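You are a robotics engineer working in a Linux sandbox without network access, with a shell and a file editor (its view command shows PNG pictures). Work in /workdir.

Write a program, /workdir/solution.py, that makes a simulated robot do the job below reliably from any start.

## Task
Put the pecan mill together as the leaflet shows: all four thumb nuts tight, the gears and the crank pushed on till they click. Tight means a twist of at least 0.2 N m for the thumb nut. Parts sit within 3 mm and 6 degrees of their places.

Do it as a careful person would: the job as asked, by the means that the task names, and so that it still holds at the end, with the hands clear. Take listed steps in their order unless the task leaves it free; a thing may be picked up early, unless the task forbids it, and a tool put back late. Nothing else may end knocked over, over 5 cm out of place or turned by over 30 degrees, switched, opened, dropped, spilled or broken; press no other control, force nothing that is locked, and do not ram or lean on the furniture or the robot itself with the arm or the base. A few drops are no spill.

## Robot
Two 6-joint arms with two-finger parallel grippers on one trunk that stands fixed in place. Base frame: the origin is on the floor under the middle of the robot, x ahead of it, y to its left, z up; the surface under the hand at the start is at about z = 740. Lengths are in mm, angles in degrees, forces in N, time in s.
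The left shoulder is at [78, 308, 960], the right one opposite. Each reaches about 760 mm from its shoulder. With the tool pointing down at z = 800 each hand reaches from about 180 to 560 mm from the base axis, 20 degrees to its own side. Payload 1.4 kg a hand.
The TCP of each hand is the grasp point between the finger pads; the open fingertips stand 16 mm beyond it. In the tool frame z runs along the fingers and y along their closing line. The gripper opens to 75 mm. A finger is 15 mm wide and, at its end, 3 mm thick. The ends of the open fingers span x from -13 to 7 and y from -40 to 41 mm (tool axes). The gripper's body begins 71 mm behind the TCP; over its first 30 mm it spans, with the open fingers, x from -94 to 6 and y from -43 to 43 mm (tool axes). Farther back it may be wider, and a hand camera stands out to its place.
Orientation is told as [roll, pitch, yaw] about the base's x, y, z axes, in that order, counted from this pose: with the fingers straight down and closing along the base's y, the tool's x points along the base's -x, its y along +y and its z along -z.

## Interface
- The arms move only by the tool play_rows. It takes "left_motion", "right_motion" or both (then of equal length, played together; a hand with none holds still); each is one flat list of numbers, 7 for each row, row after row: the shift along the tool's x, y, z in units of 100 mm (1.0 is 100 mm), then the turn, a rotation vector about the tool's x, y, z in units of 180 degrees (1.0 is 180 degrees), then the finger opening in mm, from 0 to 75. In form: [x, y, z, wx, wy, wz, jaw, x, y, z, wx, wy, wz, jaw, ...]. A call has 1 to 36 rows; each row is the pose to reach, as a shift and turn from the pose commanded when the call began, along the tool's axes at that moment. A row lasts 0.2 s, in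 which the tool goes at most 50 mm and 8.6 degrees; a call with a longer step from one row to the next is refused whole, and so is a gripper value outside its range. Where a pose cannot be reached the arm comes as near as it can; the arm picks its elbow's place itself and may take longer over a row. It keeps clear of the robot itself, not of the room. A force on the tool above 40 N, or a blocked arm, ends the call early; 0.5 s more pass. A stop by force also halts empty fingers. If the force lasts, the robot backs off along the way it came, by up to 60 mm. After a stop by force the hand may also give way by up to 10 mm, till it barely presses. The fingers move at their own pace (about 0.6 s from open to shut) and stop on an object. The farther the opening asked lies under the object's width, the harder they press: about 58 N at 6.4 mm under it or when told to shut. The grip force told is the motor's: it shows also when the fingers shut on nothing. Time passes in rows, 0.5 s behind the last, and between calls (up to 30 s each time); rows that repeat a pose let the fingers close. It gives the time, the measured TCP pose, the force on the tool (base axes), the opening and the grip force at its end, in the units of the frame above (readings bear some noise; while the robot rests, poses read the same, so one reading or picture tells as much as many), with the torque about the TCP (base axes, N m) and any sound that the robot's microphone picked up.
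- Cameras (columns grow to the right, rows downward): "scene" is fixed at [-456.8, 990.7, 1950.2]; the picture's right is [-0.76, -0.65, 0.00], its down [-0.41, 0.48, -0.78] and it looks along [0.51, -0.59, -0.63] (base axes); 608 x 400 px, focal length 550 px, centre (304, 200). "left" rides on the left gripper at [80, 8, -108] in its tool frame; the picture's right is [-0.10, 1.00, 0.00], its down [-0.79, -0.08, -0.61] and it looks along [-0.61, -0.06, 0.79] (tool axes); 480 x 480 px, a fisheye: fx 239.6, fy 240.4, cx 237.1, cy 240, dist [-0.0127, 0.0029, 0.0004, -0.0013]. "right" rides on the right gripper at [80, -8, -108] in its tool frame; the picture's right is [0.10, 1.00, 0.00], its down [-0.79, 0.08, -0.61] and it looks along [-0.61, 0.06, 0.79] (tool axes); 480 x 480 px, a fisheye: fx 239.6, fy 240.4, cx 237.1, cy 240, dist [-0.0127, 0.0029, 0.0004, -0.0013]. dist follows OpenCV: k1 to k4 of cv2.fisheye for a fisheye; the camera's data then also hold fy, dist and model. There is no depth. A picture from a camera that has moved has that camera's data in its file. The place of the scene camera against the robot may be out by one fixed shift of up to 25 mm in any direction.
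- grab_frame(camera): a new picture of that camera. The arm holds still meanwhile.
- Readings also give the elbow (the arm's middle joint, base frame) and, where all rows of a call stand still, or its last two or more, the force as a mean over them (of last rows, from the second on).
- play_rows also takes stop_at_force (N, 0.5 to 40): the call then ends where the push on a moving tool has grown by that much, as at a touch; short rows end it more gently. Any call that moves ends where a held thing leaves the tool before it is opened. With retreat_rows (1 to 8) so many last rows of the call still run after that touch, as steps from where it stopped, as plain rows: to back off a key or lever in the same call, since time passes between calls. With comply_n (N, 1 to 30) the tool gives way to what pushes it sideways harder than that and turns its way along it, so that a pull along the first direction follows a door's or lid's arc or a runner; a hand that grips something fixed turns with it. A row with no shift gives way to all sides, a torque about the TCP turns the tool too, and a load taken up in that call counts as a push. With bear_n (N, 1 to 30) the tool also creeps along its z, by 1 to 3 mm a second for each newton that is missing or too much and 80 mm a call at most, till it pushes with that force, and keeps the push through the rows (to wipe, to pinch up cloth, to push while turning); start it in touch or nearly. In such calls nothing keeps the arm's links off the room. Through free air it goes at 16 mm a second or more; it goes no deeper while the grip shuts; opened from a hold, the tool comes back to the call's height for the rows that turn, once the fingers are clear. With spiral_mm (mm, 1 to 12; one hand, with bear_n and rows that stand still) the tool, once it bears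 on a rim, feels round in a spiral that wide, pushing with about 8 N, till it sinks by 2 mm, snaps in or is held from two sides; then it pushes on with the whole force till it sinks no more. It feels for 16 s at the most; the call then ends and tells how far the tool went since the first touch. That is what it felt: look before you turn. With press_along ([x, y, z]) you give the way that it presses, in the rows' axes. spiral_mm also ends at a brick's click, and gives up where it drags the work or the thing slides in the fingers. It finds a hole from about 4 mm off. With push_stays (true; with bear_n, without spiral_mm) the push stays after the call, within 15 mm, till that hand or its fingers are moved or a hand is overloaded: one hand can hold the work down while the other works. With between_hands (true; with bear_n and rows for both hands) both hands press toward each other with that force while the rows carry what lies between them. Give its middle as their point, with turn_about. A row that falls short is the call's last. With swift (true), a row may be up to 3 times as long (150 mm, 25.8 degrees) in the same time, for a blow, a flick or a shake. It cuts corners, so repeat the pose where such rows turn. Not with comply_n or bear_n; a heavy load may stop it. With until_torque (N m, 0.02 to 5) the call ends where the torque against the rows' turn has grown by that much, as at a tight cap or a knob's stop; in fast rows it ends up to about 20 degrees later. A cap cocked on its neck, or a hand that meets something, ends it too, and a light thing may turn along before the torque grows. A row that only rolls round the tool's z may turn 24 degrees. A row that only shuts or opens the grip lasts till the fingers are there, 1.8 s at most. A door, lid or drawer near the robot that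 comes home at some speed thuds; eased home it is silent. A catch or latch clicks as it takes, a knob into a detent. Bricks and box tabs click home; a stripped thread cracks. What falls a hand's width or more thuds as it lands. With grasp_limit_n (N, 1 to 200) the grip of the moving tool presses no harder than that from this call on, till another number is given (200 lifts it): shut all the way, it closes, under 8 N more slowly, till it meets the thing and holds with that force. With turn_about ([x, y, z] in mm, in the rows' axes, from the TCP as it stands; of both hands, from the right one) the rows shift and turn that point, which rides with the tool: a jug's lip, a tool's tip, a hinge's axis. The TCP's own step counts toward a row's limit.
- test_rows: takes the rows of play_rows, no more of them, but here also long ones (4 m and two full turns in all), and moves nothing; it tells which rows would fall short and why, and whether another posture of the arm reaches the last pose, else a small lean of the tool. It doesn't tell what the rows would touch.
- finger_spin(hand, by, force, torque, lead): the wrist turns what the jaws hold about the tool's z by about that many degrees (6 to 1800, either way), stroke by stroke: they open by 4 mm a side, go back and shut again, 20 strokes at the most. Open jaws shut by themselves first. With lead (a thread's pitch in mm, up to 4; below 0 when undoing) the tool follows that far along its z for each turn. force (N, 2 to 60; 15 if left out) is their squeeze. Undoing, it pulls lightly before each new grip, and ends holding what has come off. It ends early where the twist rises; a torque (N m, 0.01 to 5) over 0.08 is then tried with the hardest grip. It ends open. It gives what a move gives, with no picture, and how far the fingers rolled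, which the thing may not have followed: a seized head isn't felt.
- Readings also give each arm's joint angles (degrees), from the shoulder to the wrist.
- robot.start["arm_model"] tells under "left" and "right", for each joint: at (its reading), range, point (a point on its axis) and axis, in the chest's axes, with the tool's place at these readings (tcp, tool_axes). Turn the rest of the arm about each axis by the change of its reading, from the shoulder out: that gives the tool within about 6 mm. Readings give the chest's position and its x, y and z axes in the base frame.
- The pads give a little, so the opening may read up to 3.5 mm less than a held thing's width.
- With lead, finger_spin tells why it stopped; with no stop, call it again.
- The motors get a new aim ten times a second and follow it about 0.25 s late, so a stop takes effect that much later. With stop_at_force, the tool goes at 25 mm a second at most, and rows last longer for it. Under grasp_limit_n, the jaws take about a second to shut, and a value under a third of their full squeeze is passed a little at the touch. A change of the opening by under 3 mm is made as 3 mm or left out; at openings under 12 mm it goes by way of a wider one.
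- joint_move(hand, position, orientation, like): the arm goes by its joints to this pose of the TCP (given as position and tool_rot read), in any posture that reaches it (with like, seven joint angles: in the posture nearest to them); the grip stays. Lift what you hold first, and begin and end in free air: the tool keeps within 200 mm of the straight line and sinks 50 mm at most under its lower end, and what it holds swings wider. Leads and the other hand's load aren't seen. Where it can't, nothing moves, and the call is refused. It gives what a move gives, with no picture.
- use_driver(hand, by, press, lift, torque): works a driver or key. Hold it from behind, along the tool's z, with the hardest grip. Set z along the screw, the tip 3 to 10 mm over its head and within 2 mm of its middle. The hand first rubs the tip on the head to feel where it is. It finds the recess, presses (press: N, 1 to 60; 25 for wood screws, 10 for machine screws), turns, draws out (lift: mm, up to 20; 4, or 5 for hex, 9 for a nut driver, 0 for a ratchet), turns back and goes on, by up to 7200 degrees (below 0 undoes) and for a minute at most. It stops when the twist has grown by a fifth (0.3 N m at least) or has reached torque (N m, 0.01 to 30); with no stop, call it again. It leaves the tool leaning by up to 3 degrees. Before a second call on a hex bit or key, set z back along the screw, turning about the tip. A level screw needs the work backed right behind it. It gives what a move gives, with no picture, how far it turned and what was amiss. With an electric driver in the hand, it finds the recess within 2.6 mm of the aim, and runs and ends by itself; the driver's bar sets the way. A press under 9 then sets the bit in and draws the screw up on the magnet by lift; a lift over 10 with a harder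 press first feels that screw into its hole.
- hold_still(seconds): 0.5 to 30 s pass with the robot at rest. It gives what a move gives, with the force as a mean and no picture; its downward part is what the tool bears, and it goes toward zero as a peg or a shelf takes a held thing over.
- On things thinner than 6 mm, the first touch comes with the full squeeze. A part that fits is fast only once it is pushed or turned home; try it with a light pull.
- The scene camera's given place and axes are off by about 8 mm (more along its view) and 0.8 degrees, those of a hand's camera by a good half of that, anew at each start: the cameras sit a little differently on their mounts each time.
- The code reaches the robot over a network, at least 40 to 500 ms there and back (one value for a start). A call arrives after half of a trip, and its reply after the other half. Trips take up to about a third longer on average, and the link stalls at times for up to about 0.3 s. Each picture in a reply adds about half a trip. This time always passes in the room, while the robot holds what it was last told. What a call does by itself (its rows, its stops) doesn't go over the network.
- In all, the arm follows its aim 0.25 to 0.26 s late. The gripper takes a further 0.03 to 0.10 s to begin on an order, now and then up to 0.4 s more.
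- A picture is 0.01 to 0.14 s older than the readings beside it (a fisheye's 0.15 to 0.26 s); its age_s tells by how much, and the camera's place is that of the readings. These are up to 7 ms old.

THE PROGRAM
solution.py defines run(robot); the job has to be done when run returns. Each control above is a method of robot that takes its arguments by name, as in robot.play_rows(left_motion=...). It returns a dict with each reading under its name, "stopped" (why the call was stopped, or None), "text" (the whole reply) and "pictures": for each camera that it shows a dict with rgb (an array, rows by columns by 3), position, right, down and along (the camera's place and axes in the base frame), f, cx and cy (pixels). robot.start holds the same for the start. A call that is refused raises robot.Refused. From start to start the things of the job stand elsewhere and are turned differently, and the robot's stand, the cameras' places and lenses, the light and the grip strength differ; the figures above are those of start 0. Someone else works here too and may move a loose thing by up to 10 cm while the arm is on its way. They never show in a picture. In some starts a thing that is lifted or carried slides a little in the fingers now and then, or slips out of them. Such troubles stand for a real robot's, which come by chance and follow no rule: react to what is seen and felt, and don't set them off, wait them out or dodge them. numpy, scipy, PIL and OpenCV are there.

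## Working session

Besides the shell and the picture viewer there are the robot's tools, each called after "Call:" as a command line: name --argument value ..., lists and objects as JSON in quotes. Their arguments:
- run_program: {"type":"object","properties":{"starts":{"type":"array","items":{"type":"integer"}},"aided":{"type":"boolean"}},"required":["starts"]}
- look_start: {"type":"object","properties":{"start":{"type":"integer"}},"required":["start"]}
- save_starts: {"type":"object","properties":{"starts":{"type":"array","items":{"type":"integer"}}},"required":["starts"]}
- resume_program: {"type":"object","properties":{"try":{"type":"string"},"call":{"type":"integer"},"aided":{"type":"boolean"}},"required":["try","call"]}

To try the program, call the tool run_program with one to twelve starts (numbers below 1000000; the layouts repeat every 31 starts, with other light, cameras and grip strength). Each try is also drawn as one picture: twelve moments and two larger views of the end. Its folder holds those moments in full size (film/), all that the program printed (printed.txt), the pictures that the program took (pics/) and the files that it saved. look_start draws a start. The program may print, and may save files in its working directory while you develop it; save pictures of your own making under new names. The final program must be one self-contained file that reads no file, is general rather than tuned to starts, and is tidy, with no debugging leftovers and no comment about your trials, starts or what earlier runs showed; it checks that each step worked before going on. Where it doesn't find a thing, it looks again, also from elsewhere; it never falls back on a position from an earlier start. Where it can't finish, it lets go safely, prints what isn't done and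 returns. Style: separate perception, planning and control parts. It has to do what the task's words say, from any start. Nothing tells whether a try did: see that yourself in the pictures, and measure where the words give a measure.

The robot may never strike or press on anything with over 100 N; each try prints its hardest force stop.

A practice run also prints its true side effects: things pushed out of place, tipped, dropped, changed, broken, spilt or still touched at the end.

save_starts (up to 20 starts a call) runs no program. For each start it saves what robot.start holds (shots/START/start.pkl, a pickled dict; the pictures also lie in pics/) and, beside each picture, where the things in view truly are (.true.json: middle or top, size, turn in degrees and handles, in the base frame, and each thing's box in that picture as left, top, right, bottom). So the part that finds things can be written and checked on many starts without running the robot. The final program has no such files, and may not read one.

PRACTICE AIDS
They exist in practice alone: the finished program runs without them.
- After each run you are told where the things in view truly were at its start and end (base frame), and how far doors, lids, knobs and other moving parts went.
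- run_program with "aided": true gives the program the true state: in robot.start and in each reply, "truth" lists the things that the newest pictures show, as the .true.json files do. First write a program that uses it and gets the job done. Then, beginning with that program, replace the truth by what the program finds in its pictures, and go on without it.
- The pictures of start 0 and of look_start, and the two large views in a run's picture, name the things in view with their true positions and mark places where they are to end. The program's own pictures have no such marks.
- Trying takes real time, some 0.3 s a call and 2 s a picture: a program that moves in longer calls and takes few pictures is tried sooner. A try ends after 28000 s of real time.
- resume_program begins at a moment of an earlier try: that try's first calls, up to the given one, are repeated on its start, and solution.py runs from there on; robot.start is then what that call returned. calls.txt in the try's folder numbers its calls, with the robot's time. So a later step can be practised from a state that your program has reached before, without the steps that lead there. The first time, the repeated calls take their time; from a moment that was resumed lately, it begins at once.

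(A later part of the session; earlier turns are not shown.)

```bash
cd /workdir; ls; wc -l src/*.py dev/*.py; cat mk.sh
```

```text
__pycache__
dev
loc.py
mk.sh
mont.py
pics
runs
shots
solution.py
src
start0
tab.py
tab2.py
v
    9 src/00_head.py
   86 src/10_geometry.py
  112 src/20_shapes.py
  103 src/25_parts.py
  153 src/30_vision.py
  143 src/40_arms.py
   85 src/45_kit.py
   79 src/50_planning.py
  113 src/60_control.py
   66 dev/base.py
   23 dev/cam.py
   30 dev/e1.py
   25 dev/e2.py
   24 dev/e3.py
   25 dev/e4.py
   16 dev/e5.py
    3 dev/e6.py
   15 dev/f1.py
   35 dev/f2.py
    7 dev/k1.py
   27 dev/k2.py
   35 dev/k3.py
   61 dev/lib.py
   20 dev/m1.py
   22 dev/m2.py
   64 dev/m3.py
    7 dev/t1.py
   10 dev/t2.py
    9 dev/t3.py
   41 dev/x.py
   87 dev/y.py
 1535 total
#!/bin/bash
# usage: mk.sh [dev files...]  -> solution.py
cd /workdir; (for f in src/*.py; do cat $f; echo; echo; done; for f in "$@"; do cat dev/$f.py; echo; done) | python3 -c "import sys;print(sys.stdin.read().rstrip())" > solution.py; python3 -m py_compile solution.py
```

```bash
cd /workdir; cat src/00_head.py src/10_geometry.py src/20_shapes.py src/25_parts.py
```

```text
"""Puts the pecan mill together as its leaflet shows."""

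from collections import namedtuple
from functools import lru_cache

import cv2
import numpy as np
from scipy.spatial import ConvexHull
from scipy.spatial.transform import Rotation
# ---------------------------------------------------------------- geometry

X, Y, Z = np.eye(3)


def unit(v):
    v = np.asarray(v, float)
    return v / (np.linalg.norm(v, axis=-1, keepdims=True) + 1e-12)


def turn(axis, degrees):
    """Rotation matrix about an axis."""
    return Rotation.from_rotvec(unit(axis) * np.radians(degrees)).as_matrix()


def pose(position=(0, 0, 0), rotation=None):
    t = np.eye(4)
    t[:3, 3] = position
    if rotation is not None:
        t[:3, :3] = rotation
    return t


def shift(x=0.0, y=0.0, z=0.0):
    return pose((x, y, z))


def spin(axis, degrees):
    return pose(rotation=turn(axis, degrees))


def inv(t):
    return pose(-t[:3, :3].T @ t[:3, 3], t[:3, :3].T)


def apply(t, points):
    return np.asarray(points, float) @ t[:3, :3].T + t[:3, 3]


def step_pose(step):
    """Pose from six numbers: a shift in mm and a rotation vector in degrees."""
    return pose(step[:3], Rotation.from_rotvec(np.radians(step[3:])).as_matrix())


def pose_step(t):
    return np.r_[t[:3, 3], np.degrees(Rotation.from_matrix(t[:3, :3]).as_rotvec())]


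def gap(a, b):
    """Distance and angle between two poses."""
    step = pose_step(inv(a) @ b)
    return np.linalg.norm(step[:3]), np.linalg.norm(step[3:])


def blend(a, b, share):
    return a @ step_pose(pose_step(inv(a) @ b) * share)


def skew(v):
    return np.array([[0, -v[2], v[1]], [v[2], 0, -v[0]], [-v[1], v[0], 0]])


def adjoint(t):
    """Carries a small step from the axes of pose t into the axes that t is given in."""
    r = t[:3, :3]
    return np.block([[r, np.radians(1) * skew(t[:3, 3]) @ r], [np.zeros((3, 3)), r]])


def spread(*sigmas):
    return np.diag(np.square(np.array(sigmas, float)))


def flat_pose(x, y, yaw, z=0.0):
    return pose((x, y, z), turn(Z, yaw))


def yaw_of(t):
    return np.degrees(np.arctan2(t[1, 0] - t[0, 1], t[0, 0] + t[1, 1]))


def heading(v):
    return np.degrees(np.arctan2(v[1], v[0]))


def wrap(degrees, period=360.0):
    return (degrees + period / 2) % period - period / 2
# ---------------------------------------------------------------- shapes

class Piece:
    """A convex solid (its face planes), with its sharp edges and its round limbs."""

    def __init__(self, corners=None, edges=(), limbs=()):
        self.corners = np.zeros((0, 3)) if corners is None else np.array(corners, float)
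        self.edges = np.array(edges, float).reshape(-1, 2, 3)
        self.limbs = np.array(limbs, float).reshape(-1, 8)

    def planes(self):
        faces = ConvexHull(self.corners).equations
        return faces[np.unique(faces.round(4) + 0.0, axis=0, return_index=True)[1]]

    def moved(self, t):
        limbs = np.c_[apply(t, self.limbs[:, :3]), self.limbs[:, 3:6] @ t[:3, :3].T, self.limbs[:, 6:]]
        return Piece(apply(t, self.corners), apply(t, self.edges), limbs)


def loop(points):
    return list(zip(points, np.roll(points, -1, axis=0)))


def prism(foot, top):
    return Piece(list(foot) + list(top), loop(foot) + loop(top) + list(zip(foot, top)))


def box(xs, ys, zs):
    plan = [(xs[0], ys[0]), (xs[1], ys[0]), (xs[1], ys[1]), (xs[0], ys[1])]
    return prism(*[[(x, y, z) for x, y in plan] for z in zs])


def circle(radius, z, count=24, centre=(0, 0), arc=(0, 360)):
    angles = np.radians(np.linspace(*arc, count + 1))
    return np.c_[centre[0] + radius * np.cos(angles), centre[1] + radius * np.sin(angles), np.full(count + 1, z)]


def line(points):
    """An edge that belongs to no solid of its own, such as the rim of a hole."""
    return Piece(edges=list(zip(points[:-1], points[1:])))


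def barrel(radius, zs, centre=(0, 0), top_radius=None, rims=(True, True)):
    """A cylinder or a cone's stump along z."""
    radii = (radius, radius if top_radius is None else top_radius)
    count = int(np.clip(3 * max(radii), 12, 48))
    edges = [e for r, z, rim in zip(radii, zs, rims) if rim for e in line(circle(r, z, count, centre)).edges]
    rungs = max(1, round(abs(zs[1] - zs[0]) / 3))
    slope = (radii[1] - radii[0]) / (zs[1] - zs[0])
    limbs = [(*centre, zs[0] + (zs[1] - zs[0]) * s, 0, 0, 1, radii[0] + (radii[1] - radii[0]) * s, slope)
             for s in (np.arange(rungs) + 0.5) / rungs]
    return Piece(np.vstack([circle(r, z, 12, centre)[:-1] for r, z in zip(radii, zs)]), edges, limbs)


class Shape:
    """A rigid thing made of pieces: it tells what it hides and where its edges run."""

    def __init__(self, pieces, pitch=3.0):
        self.pieces = pieces
        solids = [p.planes() for p in pieces if len(p.corners)]
        self.planes = np.vstack(solids)
        self.first = np.cumsum([0] + [len(s) for s in solids[:-1]])
        self.corners = np.vstack([p.corners for p in pieces])
        self.centre = (self.corners.min(0) + self.corners.max(0)) / 2
        self.radius = np.linalg.norm(self.corners - self.centre, axis=1).max()
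        self.limbs = np.vstack([p.limbs for p in pieces])
        self.edges = np.vstack([p.edges for p in pieces])
        spans = self.edges[:, 1] - self.edges[:, 0]
        counts = np.maximum(1, np.round(np.linalg.norm(spans, axis=1) / pitch)).astype(int)
        index = np.repeat(np.arange(len(counts)), counts)
        share = (np.arange(len(index)) - (np.cumsum(counts) - counts)[index] + 0.5) / counts[index]
        points, tangents = self.edges[index, 0] + spans[index] * share[:, None], unit(spans[index])
        marks = np.concatenate([np.full(len(p.edges), not len(p.corners)) for p in pieces])[index]
        keep = marks | self._creased(points, tangents) if len(points) else marks
        self.points, self.tangents, self.index, self.share = points[keep], tangents[keep], index[keep], share[keep]

    def _creased(self, points, tangents):
        """False where an edge is buried in another piece or lies flush with it."""
        u = unit(np.cross(tangents, (0.31, 0.57, 0.76)))
        v = np.cross(tangents, u)
        angles = np.linspace(0, 2 * np.pi, 24, endpoint=False)
        filled = np.mean([self.depth(points + 0.3 * (np.cos(a) * u + np.sin(a) * v)) < 1e-6 for a in angles], axis=0)
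        return (abs(filled - 0.5) > 0.05) & (filled < 0.93)

    def depth(self, points):
        """About the distance of points from the shape; below zero inside."""
        heights = points @ self.planes[:, :3].T + self.planes[:, 3]
        return np.maximum.reduceat(heights, self.first, axis=1).min(axis=1)

    def hides(self, points, eye, margin=-0.15):
        """Which points lie behind the shape, grown by the margin, as seen from the eye."""
        there = points @ self.planes[:, :3].T + self.planes[:, 3] - margin
        here = self.planes[:, :3] @ eye + self.planes[:, 3] - margin
        rate = there - here
        cut = -here / np.where(abs(rate) < 1e-9, 1e-9, rate)
        enter = np.maximum.reduceat(np.where(rate < 0, cut, 0.0), self.first, axis=1)
        leave = np.minimum.reduceat(np.where(rate >= 0, cut, 1.0), self.first, axis=1)
        return (np.maximum(enter, 0) < np.minimum(leave, 1)).any(axis=1)

    def outline(self, eye):
        """Points and tangents of all edges and limbs, for an eye given in the shape's axes."""
        centre, axis, radius, slope = np.split(self.limbs, [3, 6, 7], axis=1)
        along = np.sum((eye - centre) * axis, axis=1, keepdims=True)
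        across = eye - centre - along * axis
        cosine = (radius + slope * along) / (np.linalg.norm(across, axis=1, keepdims=True) + 1e-9)
        seen = abs(cosine[:, 0]) < 0.95
        points, tangents = [self.points], [self.tangents]
        for side in (1, -1):
            out = cosine * unit(across) + side * np.sqrt(np.maximum(0, 1 - cosine ** 2)) * np.cross(axis, unit(across))
            points.append((centre + radius * out)[seen])
            tangents.append(unit(axis + slope * out)[seen])
        return np.vstack(points), np.vstack(tangents)
# ---------------------------------------------------------------- the kit and the hand
# The mill's axes: origin on the bench under the rollers' gap, x along the mill, -y to its front, z up.

TABLE = 740.0
FLOOR, SILL, TOP, STUD_TOP = 5.0, 88.5, 148.5, 168.5
SLOT_Y, AXLE_X, AXLE_Z, PLATE = 44.0, 20.0, 113.5, 4.0
STUDS = [(x, y) for y in (44.0, -44.0) for x in (-74.0, 74.0)]
LEVEL = spin(X, 90)  # lays a z axis level, pointing to the front
SIGNS = (1, -1)


def frame_pieces():
    pieces = [box((-100, 100), (-76, 64), (2, FLOOR)), box((-40, 40), (-53, -35), (54.5, SILL)),
              box((-40, 40), (35, 53), (FLOOR, SILL))]
    for i in SIGNS:
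        pieces.append(box((i * 44, i * 50), (-35, 35), (FLOOR, TOP)))
        for j in SIGNS:
            pieces += [box((i * 40, i * 88), (j * 35, j * 53), (FLOOR, TOP)),
                       box((i * 34.7, i * 40), (j * 49.5, j * 53), (SILL, TOP)),
                       box((i * 34.7, i * 40), (j * 35, j * 38.5), (SILL, TOP))]
    return pieces + [barrel(2.7, (TOP, STUD_TOP), stud) for stud in STUDS]


def bearing_pieces(height, notched_on_top):
    z, sense = (height, -1) if notched_on_top else (0, 1)
    pieces = [box((-39, 39), (-5, 5), (0, height))]
    arc = circle(5.6, 0, 6, arc=(0, 180 * sense))
    for i in SIGNS:
        for j in SIGNS:
            pieces += [line(np.c_[i * AXLE_X + arc[:, 0], np.full(len(arc), 5 * j), z + arc[:, 1]]),
                       line([(i * AXLE_X + 5.6 * j, -5, z), (i * AXLE_X + 5.6 * j, 5, z)])]
    return pieces


def box_pieces():
    walls = [box((-35.5, 35.5), ys, (2, 42)) for ys in ((-41, -37.8), (54.8, 58))]
    walls += [box((i * 32.3, i * 35.5), (-37.8, 54.8), (2, 42)) for i in SIGNS]
    knob = [barrel(3.2, (41, 50), (0, 21)).moved(LEVEL), barrel(7.5, (50, 58.3), (0, 21)).moved(LEVEL)]
    return [box((-35.5, 35.5), (-41, 58), (0, 2))] + walls + knob


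def roller_pieces(crank_end):
    steps = [(18, -32.4, 32.4), (4.8, -53, -32.4), (7.5, 32.4, 36), (4.8, 36, 55), (3.9, 55, 73)]
    steps += [(2.9, 73, 90)] if crank_end else []
    return [barrel(radius, (a, b)).moved(LEVEL) for radius, a, b in steps]


def sheet(xs, ys, zs):
    """A thin slab, of which only the upper edges show."""
    slab = box(xs, ys, zs)
    return Piece(slab.corners, slab.edges[4:8])


def hopper_pieces():
    def strip(half, z):
        return np.array([(-half, -half, z), (half, -half, z), (half - 3.2, 3.2 - half, z), (3.2 - half, 3.2 - half, z)])

    walls = [prism(strip(29, PLATE), strip(39.1, 59.5)).moved(spin(Z, 90 * k)) for k in range(4)]
    holes = [line(circle(3.6, PLATE, 12, stud)) for stud in STUDS] + [line(circle(19.7, PLATE))]
    return [sheet((-88, 88), (-53, 53), (0, PLATE))] + walls + holes


def guard_pieces():
    bars = [sheet((-25, 25), (y - 2, y + 2), (0, 4)).moved(spin(Z, a)) for y in (-23, 0, 23) for a in (0, 90)]
    return [barrel(6.8, (27.5, 44.5)), barrel(2.9, (4, 27.5))] + bars


def lid_pieces():
    return [barrel(12, (25, 36)), barrel(6.4, (13, 25)), box((-41, 41), (-41, 41), (8.5, 13))]


def gear_pieces():
    return [barrel(18.7, (0, 9)), barrel(9.9, (9, 20)), line(circle(3.9, 20, 12))]


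def nut_pieces():
    return [barrel(12.8, (5, 17)), line(circle(2.8, 17, 12))]


def crank_pieces():
    return [barrel(6.5, (4.5, 29), (0, -59), 10.2, (True, False)), barrel(10.2, (29, 46), (0, -59), 7.8, (False, True)),
            barrel(10.6, (0, 16)), box((-6.3, 6.3), (-64, 0), (0.5, 4.5))]


# A finger's sections, in tool axes: z, its sloping back's x, its straight front's x, its thickness.
FINGER = [(15.5, -6, 5, 2.6), (8, -12.5, 6.5, 2.8), (0, -19.3, 7, 3.9), (-10, -25.7, 7, 5.4), (-20, -32.1, 7, 8.6),
          (-30, -40.6, 7, 13), (-40, -49.3, 7, 17.2), (-50, -61.1, 7, 21.3), (-60, -80, 7, 23.7)]


@lru_cache(maxsize=64)
def hand_shape(jaw):
    """The fingers at an opening and the gripper's body, as the hand's own camera sees them."""
    pieces = [Piece(box((-94, 7), (-50, 50), (-101, -62)).corners)]
    for side in SIGNS:
        rings = [np.array([(front, side * (jaw / 2 + relief), z), (front, side * (jaw / 2 + thick), z),
                           (back, side * (jaw / 2 + relief + 2), z), (back, side * (jaw / 2 + relief), z)])
                 for z, back, front, thick in FINGER for relief in [max(0, -20 - z) / 20]]
        pieces += [Piece(np.vstack(pair)) for pair in zip(rings, rings[1:])]
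        pieces += [line([r[1] for r in rings[:-1]]), line([r[3] for r in rings[:-2]]), line(rings[0][:2])]
    return Shape(pieces, 1.5)


FRAME = Shape(frame_pieces(), 4.0)
```

```bash
cd /workdir; cat src/30_vision.py src/40_arms.py
```

```text
# ---------------------------------------------------------------- perception: pictures and edge fitting

class View:
    """One picture with its lens. Points are given in the camera's axes: right, down, along."""

    def __init__(self, picture):
        self.rgb = cv2.GaussianBlur(np.asarray(picture["rgb"], np.float32), (0, 0), 0.7)
        self.focal = np.array([picture["f"], picture.get("fy", picture["f"])])
        self.centre = np.array([picture["cx"], picture["cy"]])
        self.dist = picture.get("dist")
        axes = np.column_stack([picture[k] for k in ("right", "down", "along")])
        self.told = pose(picture["position"], Rotation.from_matrix(axes).as_matrix())
        self.size = np.array(self.rgb.shape[1::-1])

    def _stretch(self, angle):
        return np.polyval(list(self.dist[::-1]) + [1], angle * angle)

    def project(self, points):
        if self.dist is None:
            return self.centre + self.focal * points[..., :2] / np.maximum(points[..., 2:], 1e-3)
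        off = np.hypot(points[..., 0], points[..., 1]) + 1e-9
        angle = np.minimum(np.arctan2(off, points[..., 2]), 1.5)
        return self.centre + self.focal * points[..., :2] * (angle * self._stretch(angle) / off)[..., None]

    def rays(self, pixels):
        flat = (np.asarray(pixels, float) - self.centre) / self.focal
        if self.dist is None:
            return unit(np.concatenate([flat, np.ones_like(flat[..., :1])], axis=-1))
        off = np.linalg.norm(flat, axis=-1, keepdims=True) + 1e-9
        angle = off
        for _ in range(4):
            angle = off / self._stretch(angle)
        return np.concatenate([flat / off * np.sin(angle), np.cos(angle)], axis=-1)

    def covers(self, pixels, border=4):
        inside = np.all((pixels > border) & (pixels < self.size - 1 - border), axis=-1)
        if self.dist is not None:
            inside &= np.linalg.norm((pixels - self.centre) / self.focal, axis=-1) < 1.05
        return inside

    def sample(self, pixels, image=None):
        pixels = np.asarray(pixels, np.float32)
        grid = pixels.reshape(pixels.shape[0], -1, 2)
        image = self.rgb if image is None else image
        values = cv2.remap(image, grid[..., 0], grid[..., 1], cv2.INTER_LINEAR, borderMode=cv2.BORDER_REPLICATE)
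        return values.reshape(pixels.shape[:-1] + image.shape[2:])


def visible_edges(view, shape, place, screens=()):
    """The edge points of a shape at a place (camera axes) that neither it nor the screens hide."""
    eye = inv(place)[:3, 3]
    points, tangents = shape.outline(eye)
    keep = view.covers(view.project(apply(place, points)))
    keep &= abs(np.sum(unit(points - eye) * tangents, axis=1)) < 0.97
    keep[keep] = ~shape.hides(points[keep], eye)
    for screen, at, margin in screens:
        there = inv(at)
        keep[keep] = ~screen.hides(apply(there @ place, points[keep]), there[:3, 3], margin)
    return points[keep], tangents[keep]


def edge_geometry(view, place, points, tangents):
    """Pixels of edge points, the edges' normals there, and how a step of the shape moves them along these."""
    seen = apply(place, points)
    pixels = view.project(seen)
    rates = np.stack([(view.project(seen + 0.01 * place[:3, k]) - pixels) / 0.01 for k in range(3)], axis=-1)
    along = unit(np.einsum("nij,nj->ni", rates, tangents))
    normals = np.c_[-along[:, 1], along[:, 0]]
    pull = np.einsum("ni,nij->nj", normals, rates)
    return pixels, normals, np.c_[pull, np.radians(1) * np.cross(points, pull)]


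def edge_strength(view, pixels, normals, reach):
    """Colour contrast across each edge point at half-pixel offsets along its normal."""
    offsets = np.arange(-2 * reach - 2, 2 * reach + 3) / 2
    along = np.c_[normals[:, 1], -normals[:, 0]]
    lines = pixels[:, None] + normals[:, None] * offsets[None, :, None]
    colours = sum(view.sample(lines + k * along[:, None]) for k in (-1.5, 0, 1.5)) / 3
    change = np.linalg.norm(colours[:, 4:] - colours[:, :-4], axis=-1)
    level = np.linalg.norm(colours.mean(axis=1), axis=-1, keepdims=True)
    return offsets[2:-2], change / (0.5 * level + 40)


def find_edges(view, pixels, normals, reach):
    """For each edge point the offsets of the three strongest picture edges near it, and their weights."""
    offsets, strength = edge_strength(view, pixels, normals, reach)
    before, middle, after = strength[:, :-2], strength[:, 1:-1], strength[:, 2:]
    peaks = np.where((middle > before) & (middle >= after), middle, 0.0)
    best = np.argsort(-peaks, axis=1)[:, :3]
    rows = np.arange(len(pixels))[:, None]
    fine = 0.25 * (before - after) / np.minimum(before - 2 * middle + after, -1e-6)
    weight = np.clip((peaks[rows, best] - 0.04) / 0.16, 0, None)
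    return offsets[1:-1][best] + np.clip(fine[rows, best], -0.25, 0.25), np.minimum(weight, weight ** 0.3)


Fit = namedtuple("Fit", "place score count info")


def fit_shape(view, shape, guess, doubt, screens=(), reaches=(10, 6, 3, 2), start=None):
    """Moves a shape from a guessed place (camera axes; doubt: its covariance) onto the picture's edges."""
    place = guess if start is None else start
    prior = np.linalg.inv(doubt)
    for reach in reaches:
        points, tangents = visible_edges(view, shape, place, screens)
        if len(points) < 8:
            return Fit(guess, 0.0, 0, np.zeros((6, 6)))
        pixels, normals, rates = edge_geometry(view, place, points, tangents)
        offsets, weights = find_edges(view, pixels, normals, reach)
        drift, step = pose_step(inv(guess) @ place), np.zeros(6)
        trust = min(1.0, 40 / len(points))
        for width in np.geomspace(0.6 * reach, max(0.5, 0.2 * reach), 6):
            misses = offsets - (rates @ step)[:, None]
            votes = weights * np.exp(-0.5 * (misses / width) ** 2)
            votes /= votes.sum(axis=1, keepdims=True) + 0.2
            scale = trust / (0.6 * width) ** 2
            info = scale * rates.T @ (rates * votes.sum(axis=1)[:, None])
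            step += np.linalg.solve(info + prior, scale * rates.T @ (votes * misses).sum(axis=1) - prior @ (drift + step))
        place = place @ step_pose(step)
    misses = offsets - (rates @ step)[:, None]
    score = np.mean(np.max(np.minimum(weights, 1) * np.exp(-0.5 * (misses / 0.8) ** 2), axis=1))
    return Fit(place, score, len(points), info)


def silhouette(view, shape, place, scale=1.0, pieces=None):
    """The part of the picture that a shape covers, as a mask that is scaled down."""
    mask = np.zeros(tuple(np.round(view.size[::-1] * scale).astype(int)), np.uint8)
    for piece in shape.pieces if pieces is None else pieces:
        if len(piece.corners):
            points = apply(place, np.vstack([piece.corners, piece.edges.mean(axis=1)]))
            if points[:, 2].min() > 5:
                pixels = (view.project(points) + 0.5) * scale - 0.5
                cv2.fillConvexPoly(mask, cv2.convexHull(np.round(8 * pixels).astype(np.int32)), 1, shift=3)
    return mask


def swing(view, place, shape, by):
    """The place that a shape has if the camera is turned till it shows so many pixels farther."""
    ray = unit(apply(place, shape.centre))
    aim = view.rays(view.project(ray) + by)
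    return pose(rotation=Rotation.from_rotvec(np.cross(ray, aim)).as_matrix()) @ place


def slide_onto(view, shape, place, evidence, reach, scale=0.5):
    """Slides a shape across the picture to where it covers the most evidence (1 for it, -1 against it)."""
    mask = silhouette(view, shape, place, scale)
    x, y, w, h = cv2.boundingRect(mask)
    if not w:
        return place, 0.0
    pad = int(reach * scale)
    small = np.pad(cv2.resize(evidence, mask.shape[::-1], interpolation=cv2.INTER_AREA), pad)
    sums = cv2.matchTemplate(small[y:y + h + 2 * pad, x:x + w + 2 * pad], np.float32(mask[y:y + h, x:x + w]), cv2.TM_CCORR)
    _, best, _, at = cv2.minMaxLoc(sums)
    return swing(view, place, shape, (np.array(at) - pad) / scale), best / scale ** 2
# ---------------------------------------------------------------- the arms: kinematics and calibration

SIDES = {"left": 1, "right": -1}
LIMITS = np.array([[-148, 173], [-88, 118], [2, 175], [-88, 88], [2, 178], [-118, 118]], float)
UPPER_ARM, FOREARM, FOREARM_BEND, WRIST, TOOL_OUT, TOOL_ASIDE = 264.0, 252.24, np.radians(13.76), 74.0, 166.0, 44.0


def arm_base(side):
    return np.array([60.0, 300.0 * side, 960.0])


def chain(side, joints):
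    """For joint angles: the places of shoulder, elbow, wrist bend and wrist centre, and the tool's pose."""
    swing_, shoulder, elbow, bend, wave, roll = np.moveaxis(np.radians(joints), -1, 0)[..., None]
    out = np.cos(swing_) * X - side * np.sin(swing_) * Y

    def lean(angle):
        return out * np.sin(angle) + Z * np.cos(angle)

    pitch = shoulder + elbow + bend
    links = np.cumsum([arm_base(side) + 20 * out, UPPER_ARM * lean(shoulder),
                       FOREARM * lean(shoulder + elbow - FOREARM_BEND), WRIST * lean(pitch)], axis=0)
    z = lean(pitch) * np.sin(wave) - side * np.cross(Z, out) * np.cos(wave)
    x = lean(pitch + np.pi / 2)
    x = x * np.cos(roll) - side * np.cross(z, x) * np.sin(roll)
    tool = np.zeros(x.shape[:-1] + (4, 4))
    tool[..., :3, :] = np.stack([x, np.cross(z, x), z, links[3] + TOOL_OUT * z + TOOL_ASIDE * x], axis=-1)
    tool[..., 3, 3] = 1
    return np.moveaxis(links, 0, -2), tool


def solve(side, tool):
    """Joint angles for tool poses; not a number where the arm is too short."""
    x, z = tool[..., :3, 0], tool[..., :3, 2]
    wrist = tool[..., :3, 3] - TOOL_OUT * z - TOOL_ASIDE * x - arm_base(side)
    out = unit(wrist * (1, 1, 0))
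    pitch = np.arctan2(np.sum(z * out, -1), z[..., 2]) % (2 * np.pi)
    wave = np.arccos(np.clip(-side * np.sum(z * np.cross(Z, out), -1), -1, 1))
    u, v = np.sum(wrist * out, -1) - 20 - WRIST * np.sin(pitch), wrist[..., 2] - WRIST * np.cos(pitch)
    cosine = (u * u + v * v - UPPER_ARM ** 2 - FOREARM ** 2) / (2 * UPPER_ARM * FOREARM)
    fold = np.arccos(np.where(abs(cosine) <= 1, cosine, np.nan))
    shoulder = np.arctan2(u, v) - np.arctan2(FOREARM * np.sin(fold), UPPER_ARM + FOREARM * np.cos(fold))
    elbow = fold + FOREARM_BEND
    x0 = out * np.cos(pitch)[..., None] - Z * np.sin(pitch)[..., None]
    roll = np.arctan2(np.sum(np.cross(x0, x) * z, -1), np.sum(x0 * x, -1))
    swing_ = np.arctan2(-side * out[..., 1], out[..., 0])
    return np.degrees(np.stack([swing_, shoulder, elbow, pitch - shoulder - elbow, wave, -side * roll], axis=-1))


def leeway(joints):
    """Degrees left to the nearest joint limit or to the stretched elbow."""
    room = np.minimum(joints - LIMITS[:, 0], LIMITS[:, 1] - joints)
    room[..., 2] = np.minimum(room[..., 2], (joints[..., 2] - 18) / 2)
    return np.nan_to_num(room.min(axis=-1), nan=-99.0)


def jacobian(side, joints):
    """Shift (m) and turn (rad) of the tool, in base axes, for each radian of each joint."""
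    tools = chain(side, joints + np.vstack([np.zeros(6), 0.01 * np.eye(6)]))[1]
    turns = Rotation.from_matrix(tools[1:, :3, :3] @ tools[0, :3, :3].T).as_rotvec()
    return np.c_[(tools[1:, :3, 3] - tools[0, :3, 3]) / 1000, turns].T / np.radians(0.01)


class Arm:
    """Where a hand truly is for given readings. Its errors: joint offsets, two sags and a step of the tool."""

    EXPECTED = np.r_[0, -0.3, -1.6, 0, 0, 0, 0.25, 1.4, np.zeros(6)]
    DOUBT = np.r_[1.5, 1.5, 1.5, 2.5, 2.5, 2.5, 0.15, 0.5, 1.0, 0.7, 1.0, 0.2, 0.2, 0.3]

    def __init__(self, side):
        self.side, self.errors, self.mount = side, self.EXPECTED.copy(), np.eye(4)

    @staticmethod
    def _offsets(joints, errors):
        angles = np.radians(np.cumsum(joints[..., 1:4], axis=-1))
        fore = np.sin(angles[..., 1] - FOREARM_BEND) + 0.5 * np.sin(angles[..., 2]) * np.sin(np.radians(joints[..., 4]))
        offsets = np.zeros(joints.shape) + errors[:6]
        offsets[..., 1] += errors[6] * (1.5 * np.sin(angles[..., 0]) + fore)
        offsets[..., 2] += errors[7] * fore
        return offsets

    def tool(self, joints, errors=None):
        errors = self.errors if errors is None else errors
        return chain(self.side, joints + self._offsets(joints, errors))[1] @ step_pose(errors[8:])

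    def joints(self, tool):
        true = solve(self.side, tool @ inv(step_pose(self.errors[8:])))
        return true - self._offsets(true - self._offsets(true, self.errors), self.errors)


def camera_doubt(place, millimetres, degrees):
    """The doubt about a thing's place, in its own axes, that comes from a doubt about the camera's."""
    carry = adjoint(inv(place))
    return carry @ spread(*[millimetres] * 3, *[degrees] * 3) @ carry.T


class Calibration:
    """A Kalman filter over both arms' errors and the mill's place, fed with sightings of the mill."""

    def __init__(self, arms):
        self.arms = list(arms)
        self.state = np.r_[Arm.EXPECTED, Arm.EXPECTED, 0, 0, 0]
        self.doubt = spread(*Arm.DOUBT, *Arm.DOUBT, 0, 0, 0)

    @property
    def mill(self):
        return flat_pose(*self.state[-3:], TABLE)

    def reset_mill(self, place, millimetres, degrees):
        self.state[-3:] = *place[:2, 3], yaw_of(place)
        self.doubt[-3:], self.doubt[:, -3:] = 0, 0
        self.loosen_mill(millimetres, degrees)

    def loosen_mill(self, millimetres, degrees):
        self.doubt[-3:, -3:] += spread(millimetres, millimetres, degrees)

    def _errors(self, arm, state):
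        return state[:-3].reshape(2, -1)[self.arms.index(arm)]

    def _linearise(self, arm, joints, state):
        def seen(s):
            return inv(arm.tool(joints, self._errors(arm, s)) @ arm.mount) @ flat_pose(*s[-3:], TABLE)

        place = seen(state)
        return place, np.array([pose_step(inv(place) @ seen(state + d)) / 0.01 for d in 0.01 * np.eye(len(state))]).T

    def expect(self, arm, joints):
        """Where the mill should show for a hand's camera, and the doubt about it."""
        place, rates = self._linearise(arm, joints, self.state)
        return place, rates @ self.doubt @ rates.T + camera_doubt(place, 0.8, 0.2)

    def learn(self, arm, joints, fit):
        noise = np.linalg.inv(fit.info + 1e-3 * np.eye(6)) + camera_doubt(fit.place, 0.8, 0.2)
        state = self.state
        for _ in range(2):
            place, rates = self._linearise(arm, joints, state)
            miss = pose_step(inv(place) @ fit.place) + rates @ (state - self.state)
            weight = np.linalg.inv(rates @ self.doubt @ rates.T + noise)
            gain = self.doubt @ rates.T @ weight * min(1.0, 15 / (miss @ weight @ miss))
            state = self.state + gain @ miss
        self.state, self.doubt = state, self.doubt - gain @ rates @ self.doubt
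        for each in self.arms:
            each.errors = self._errors(each, state).copy()
```

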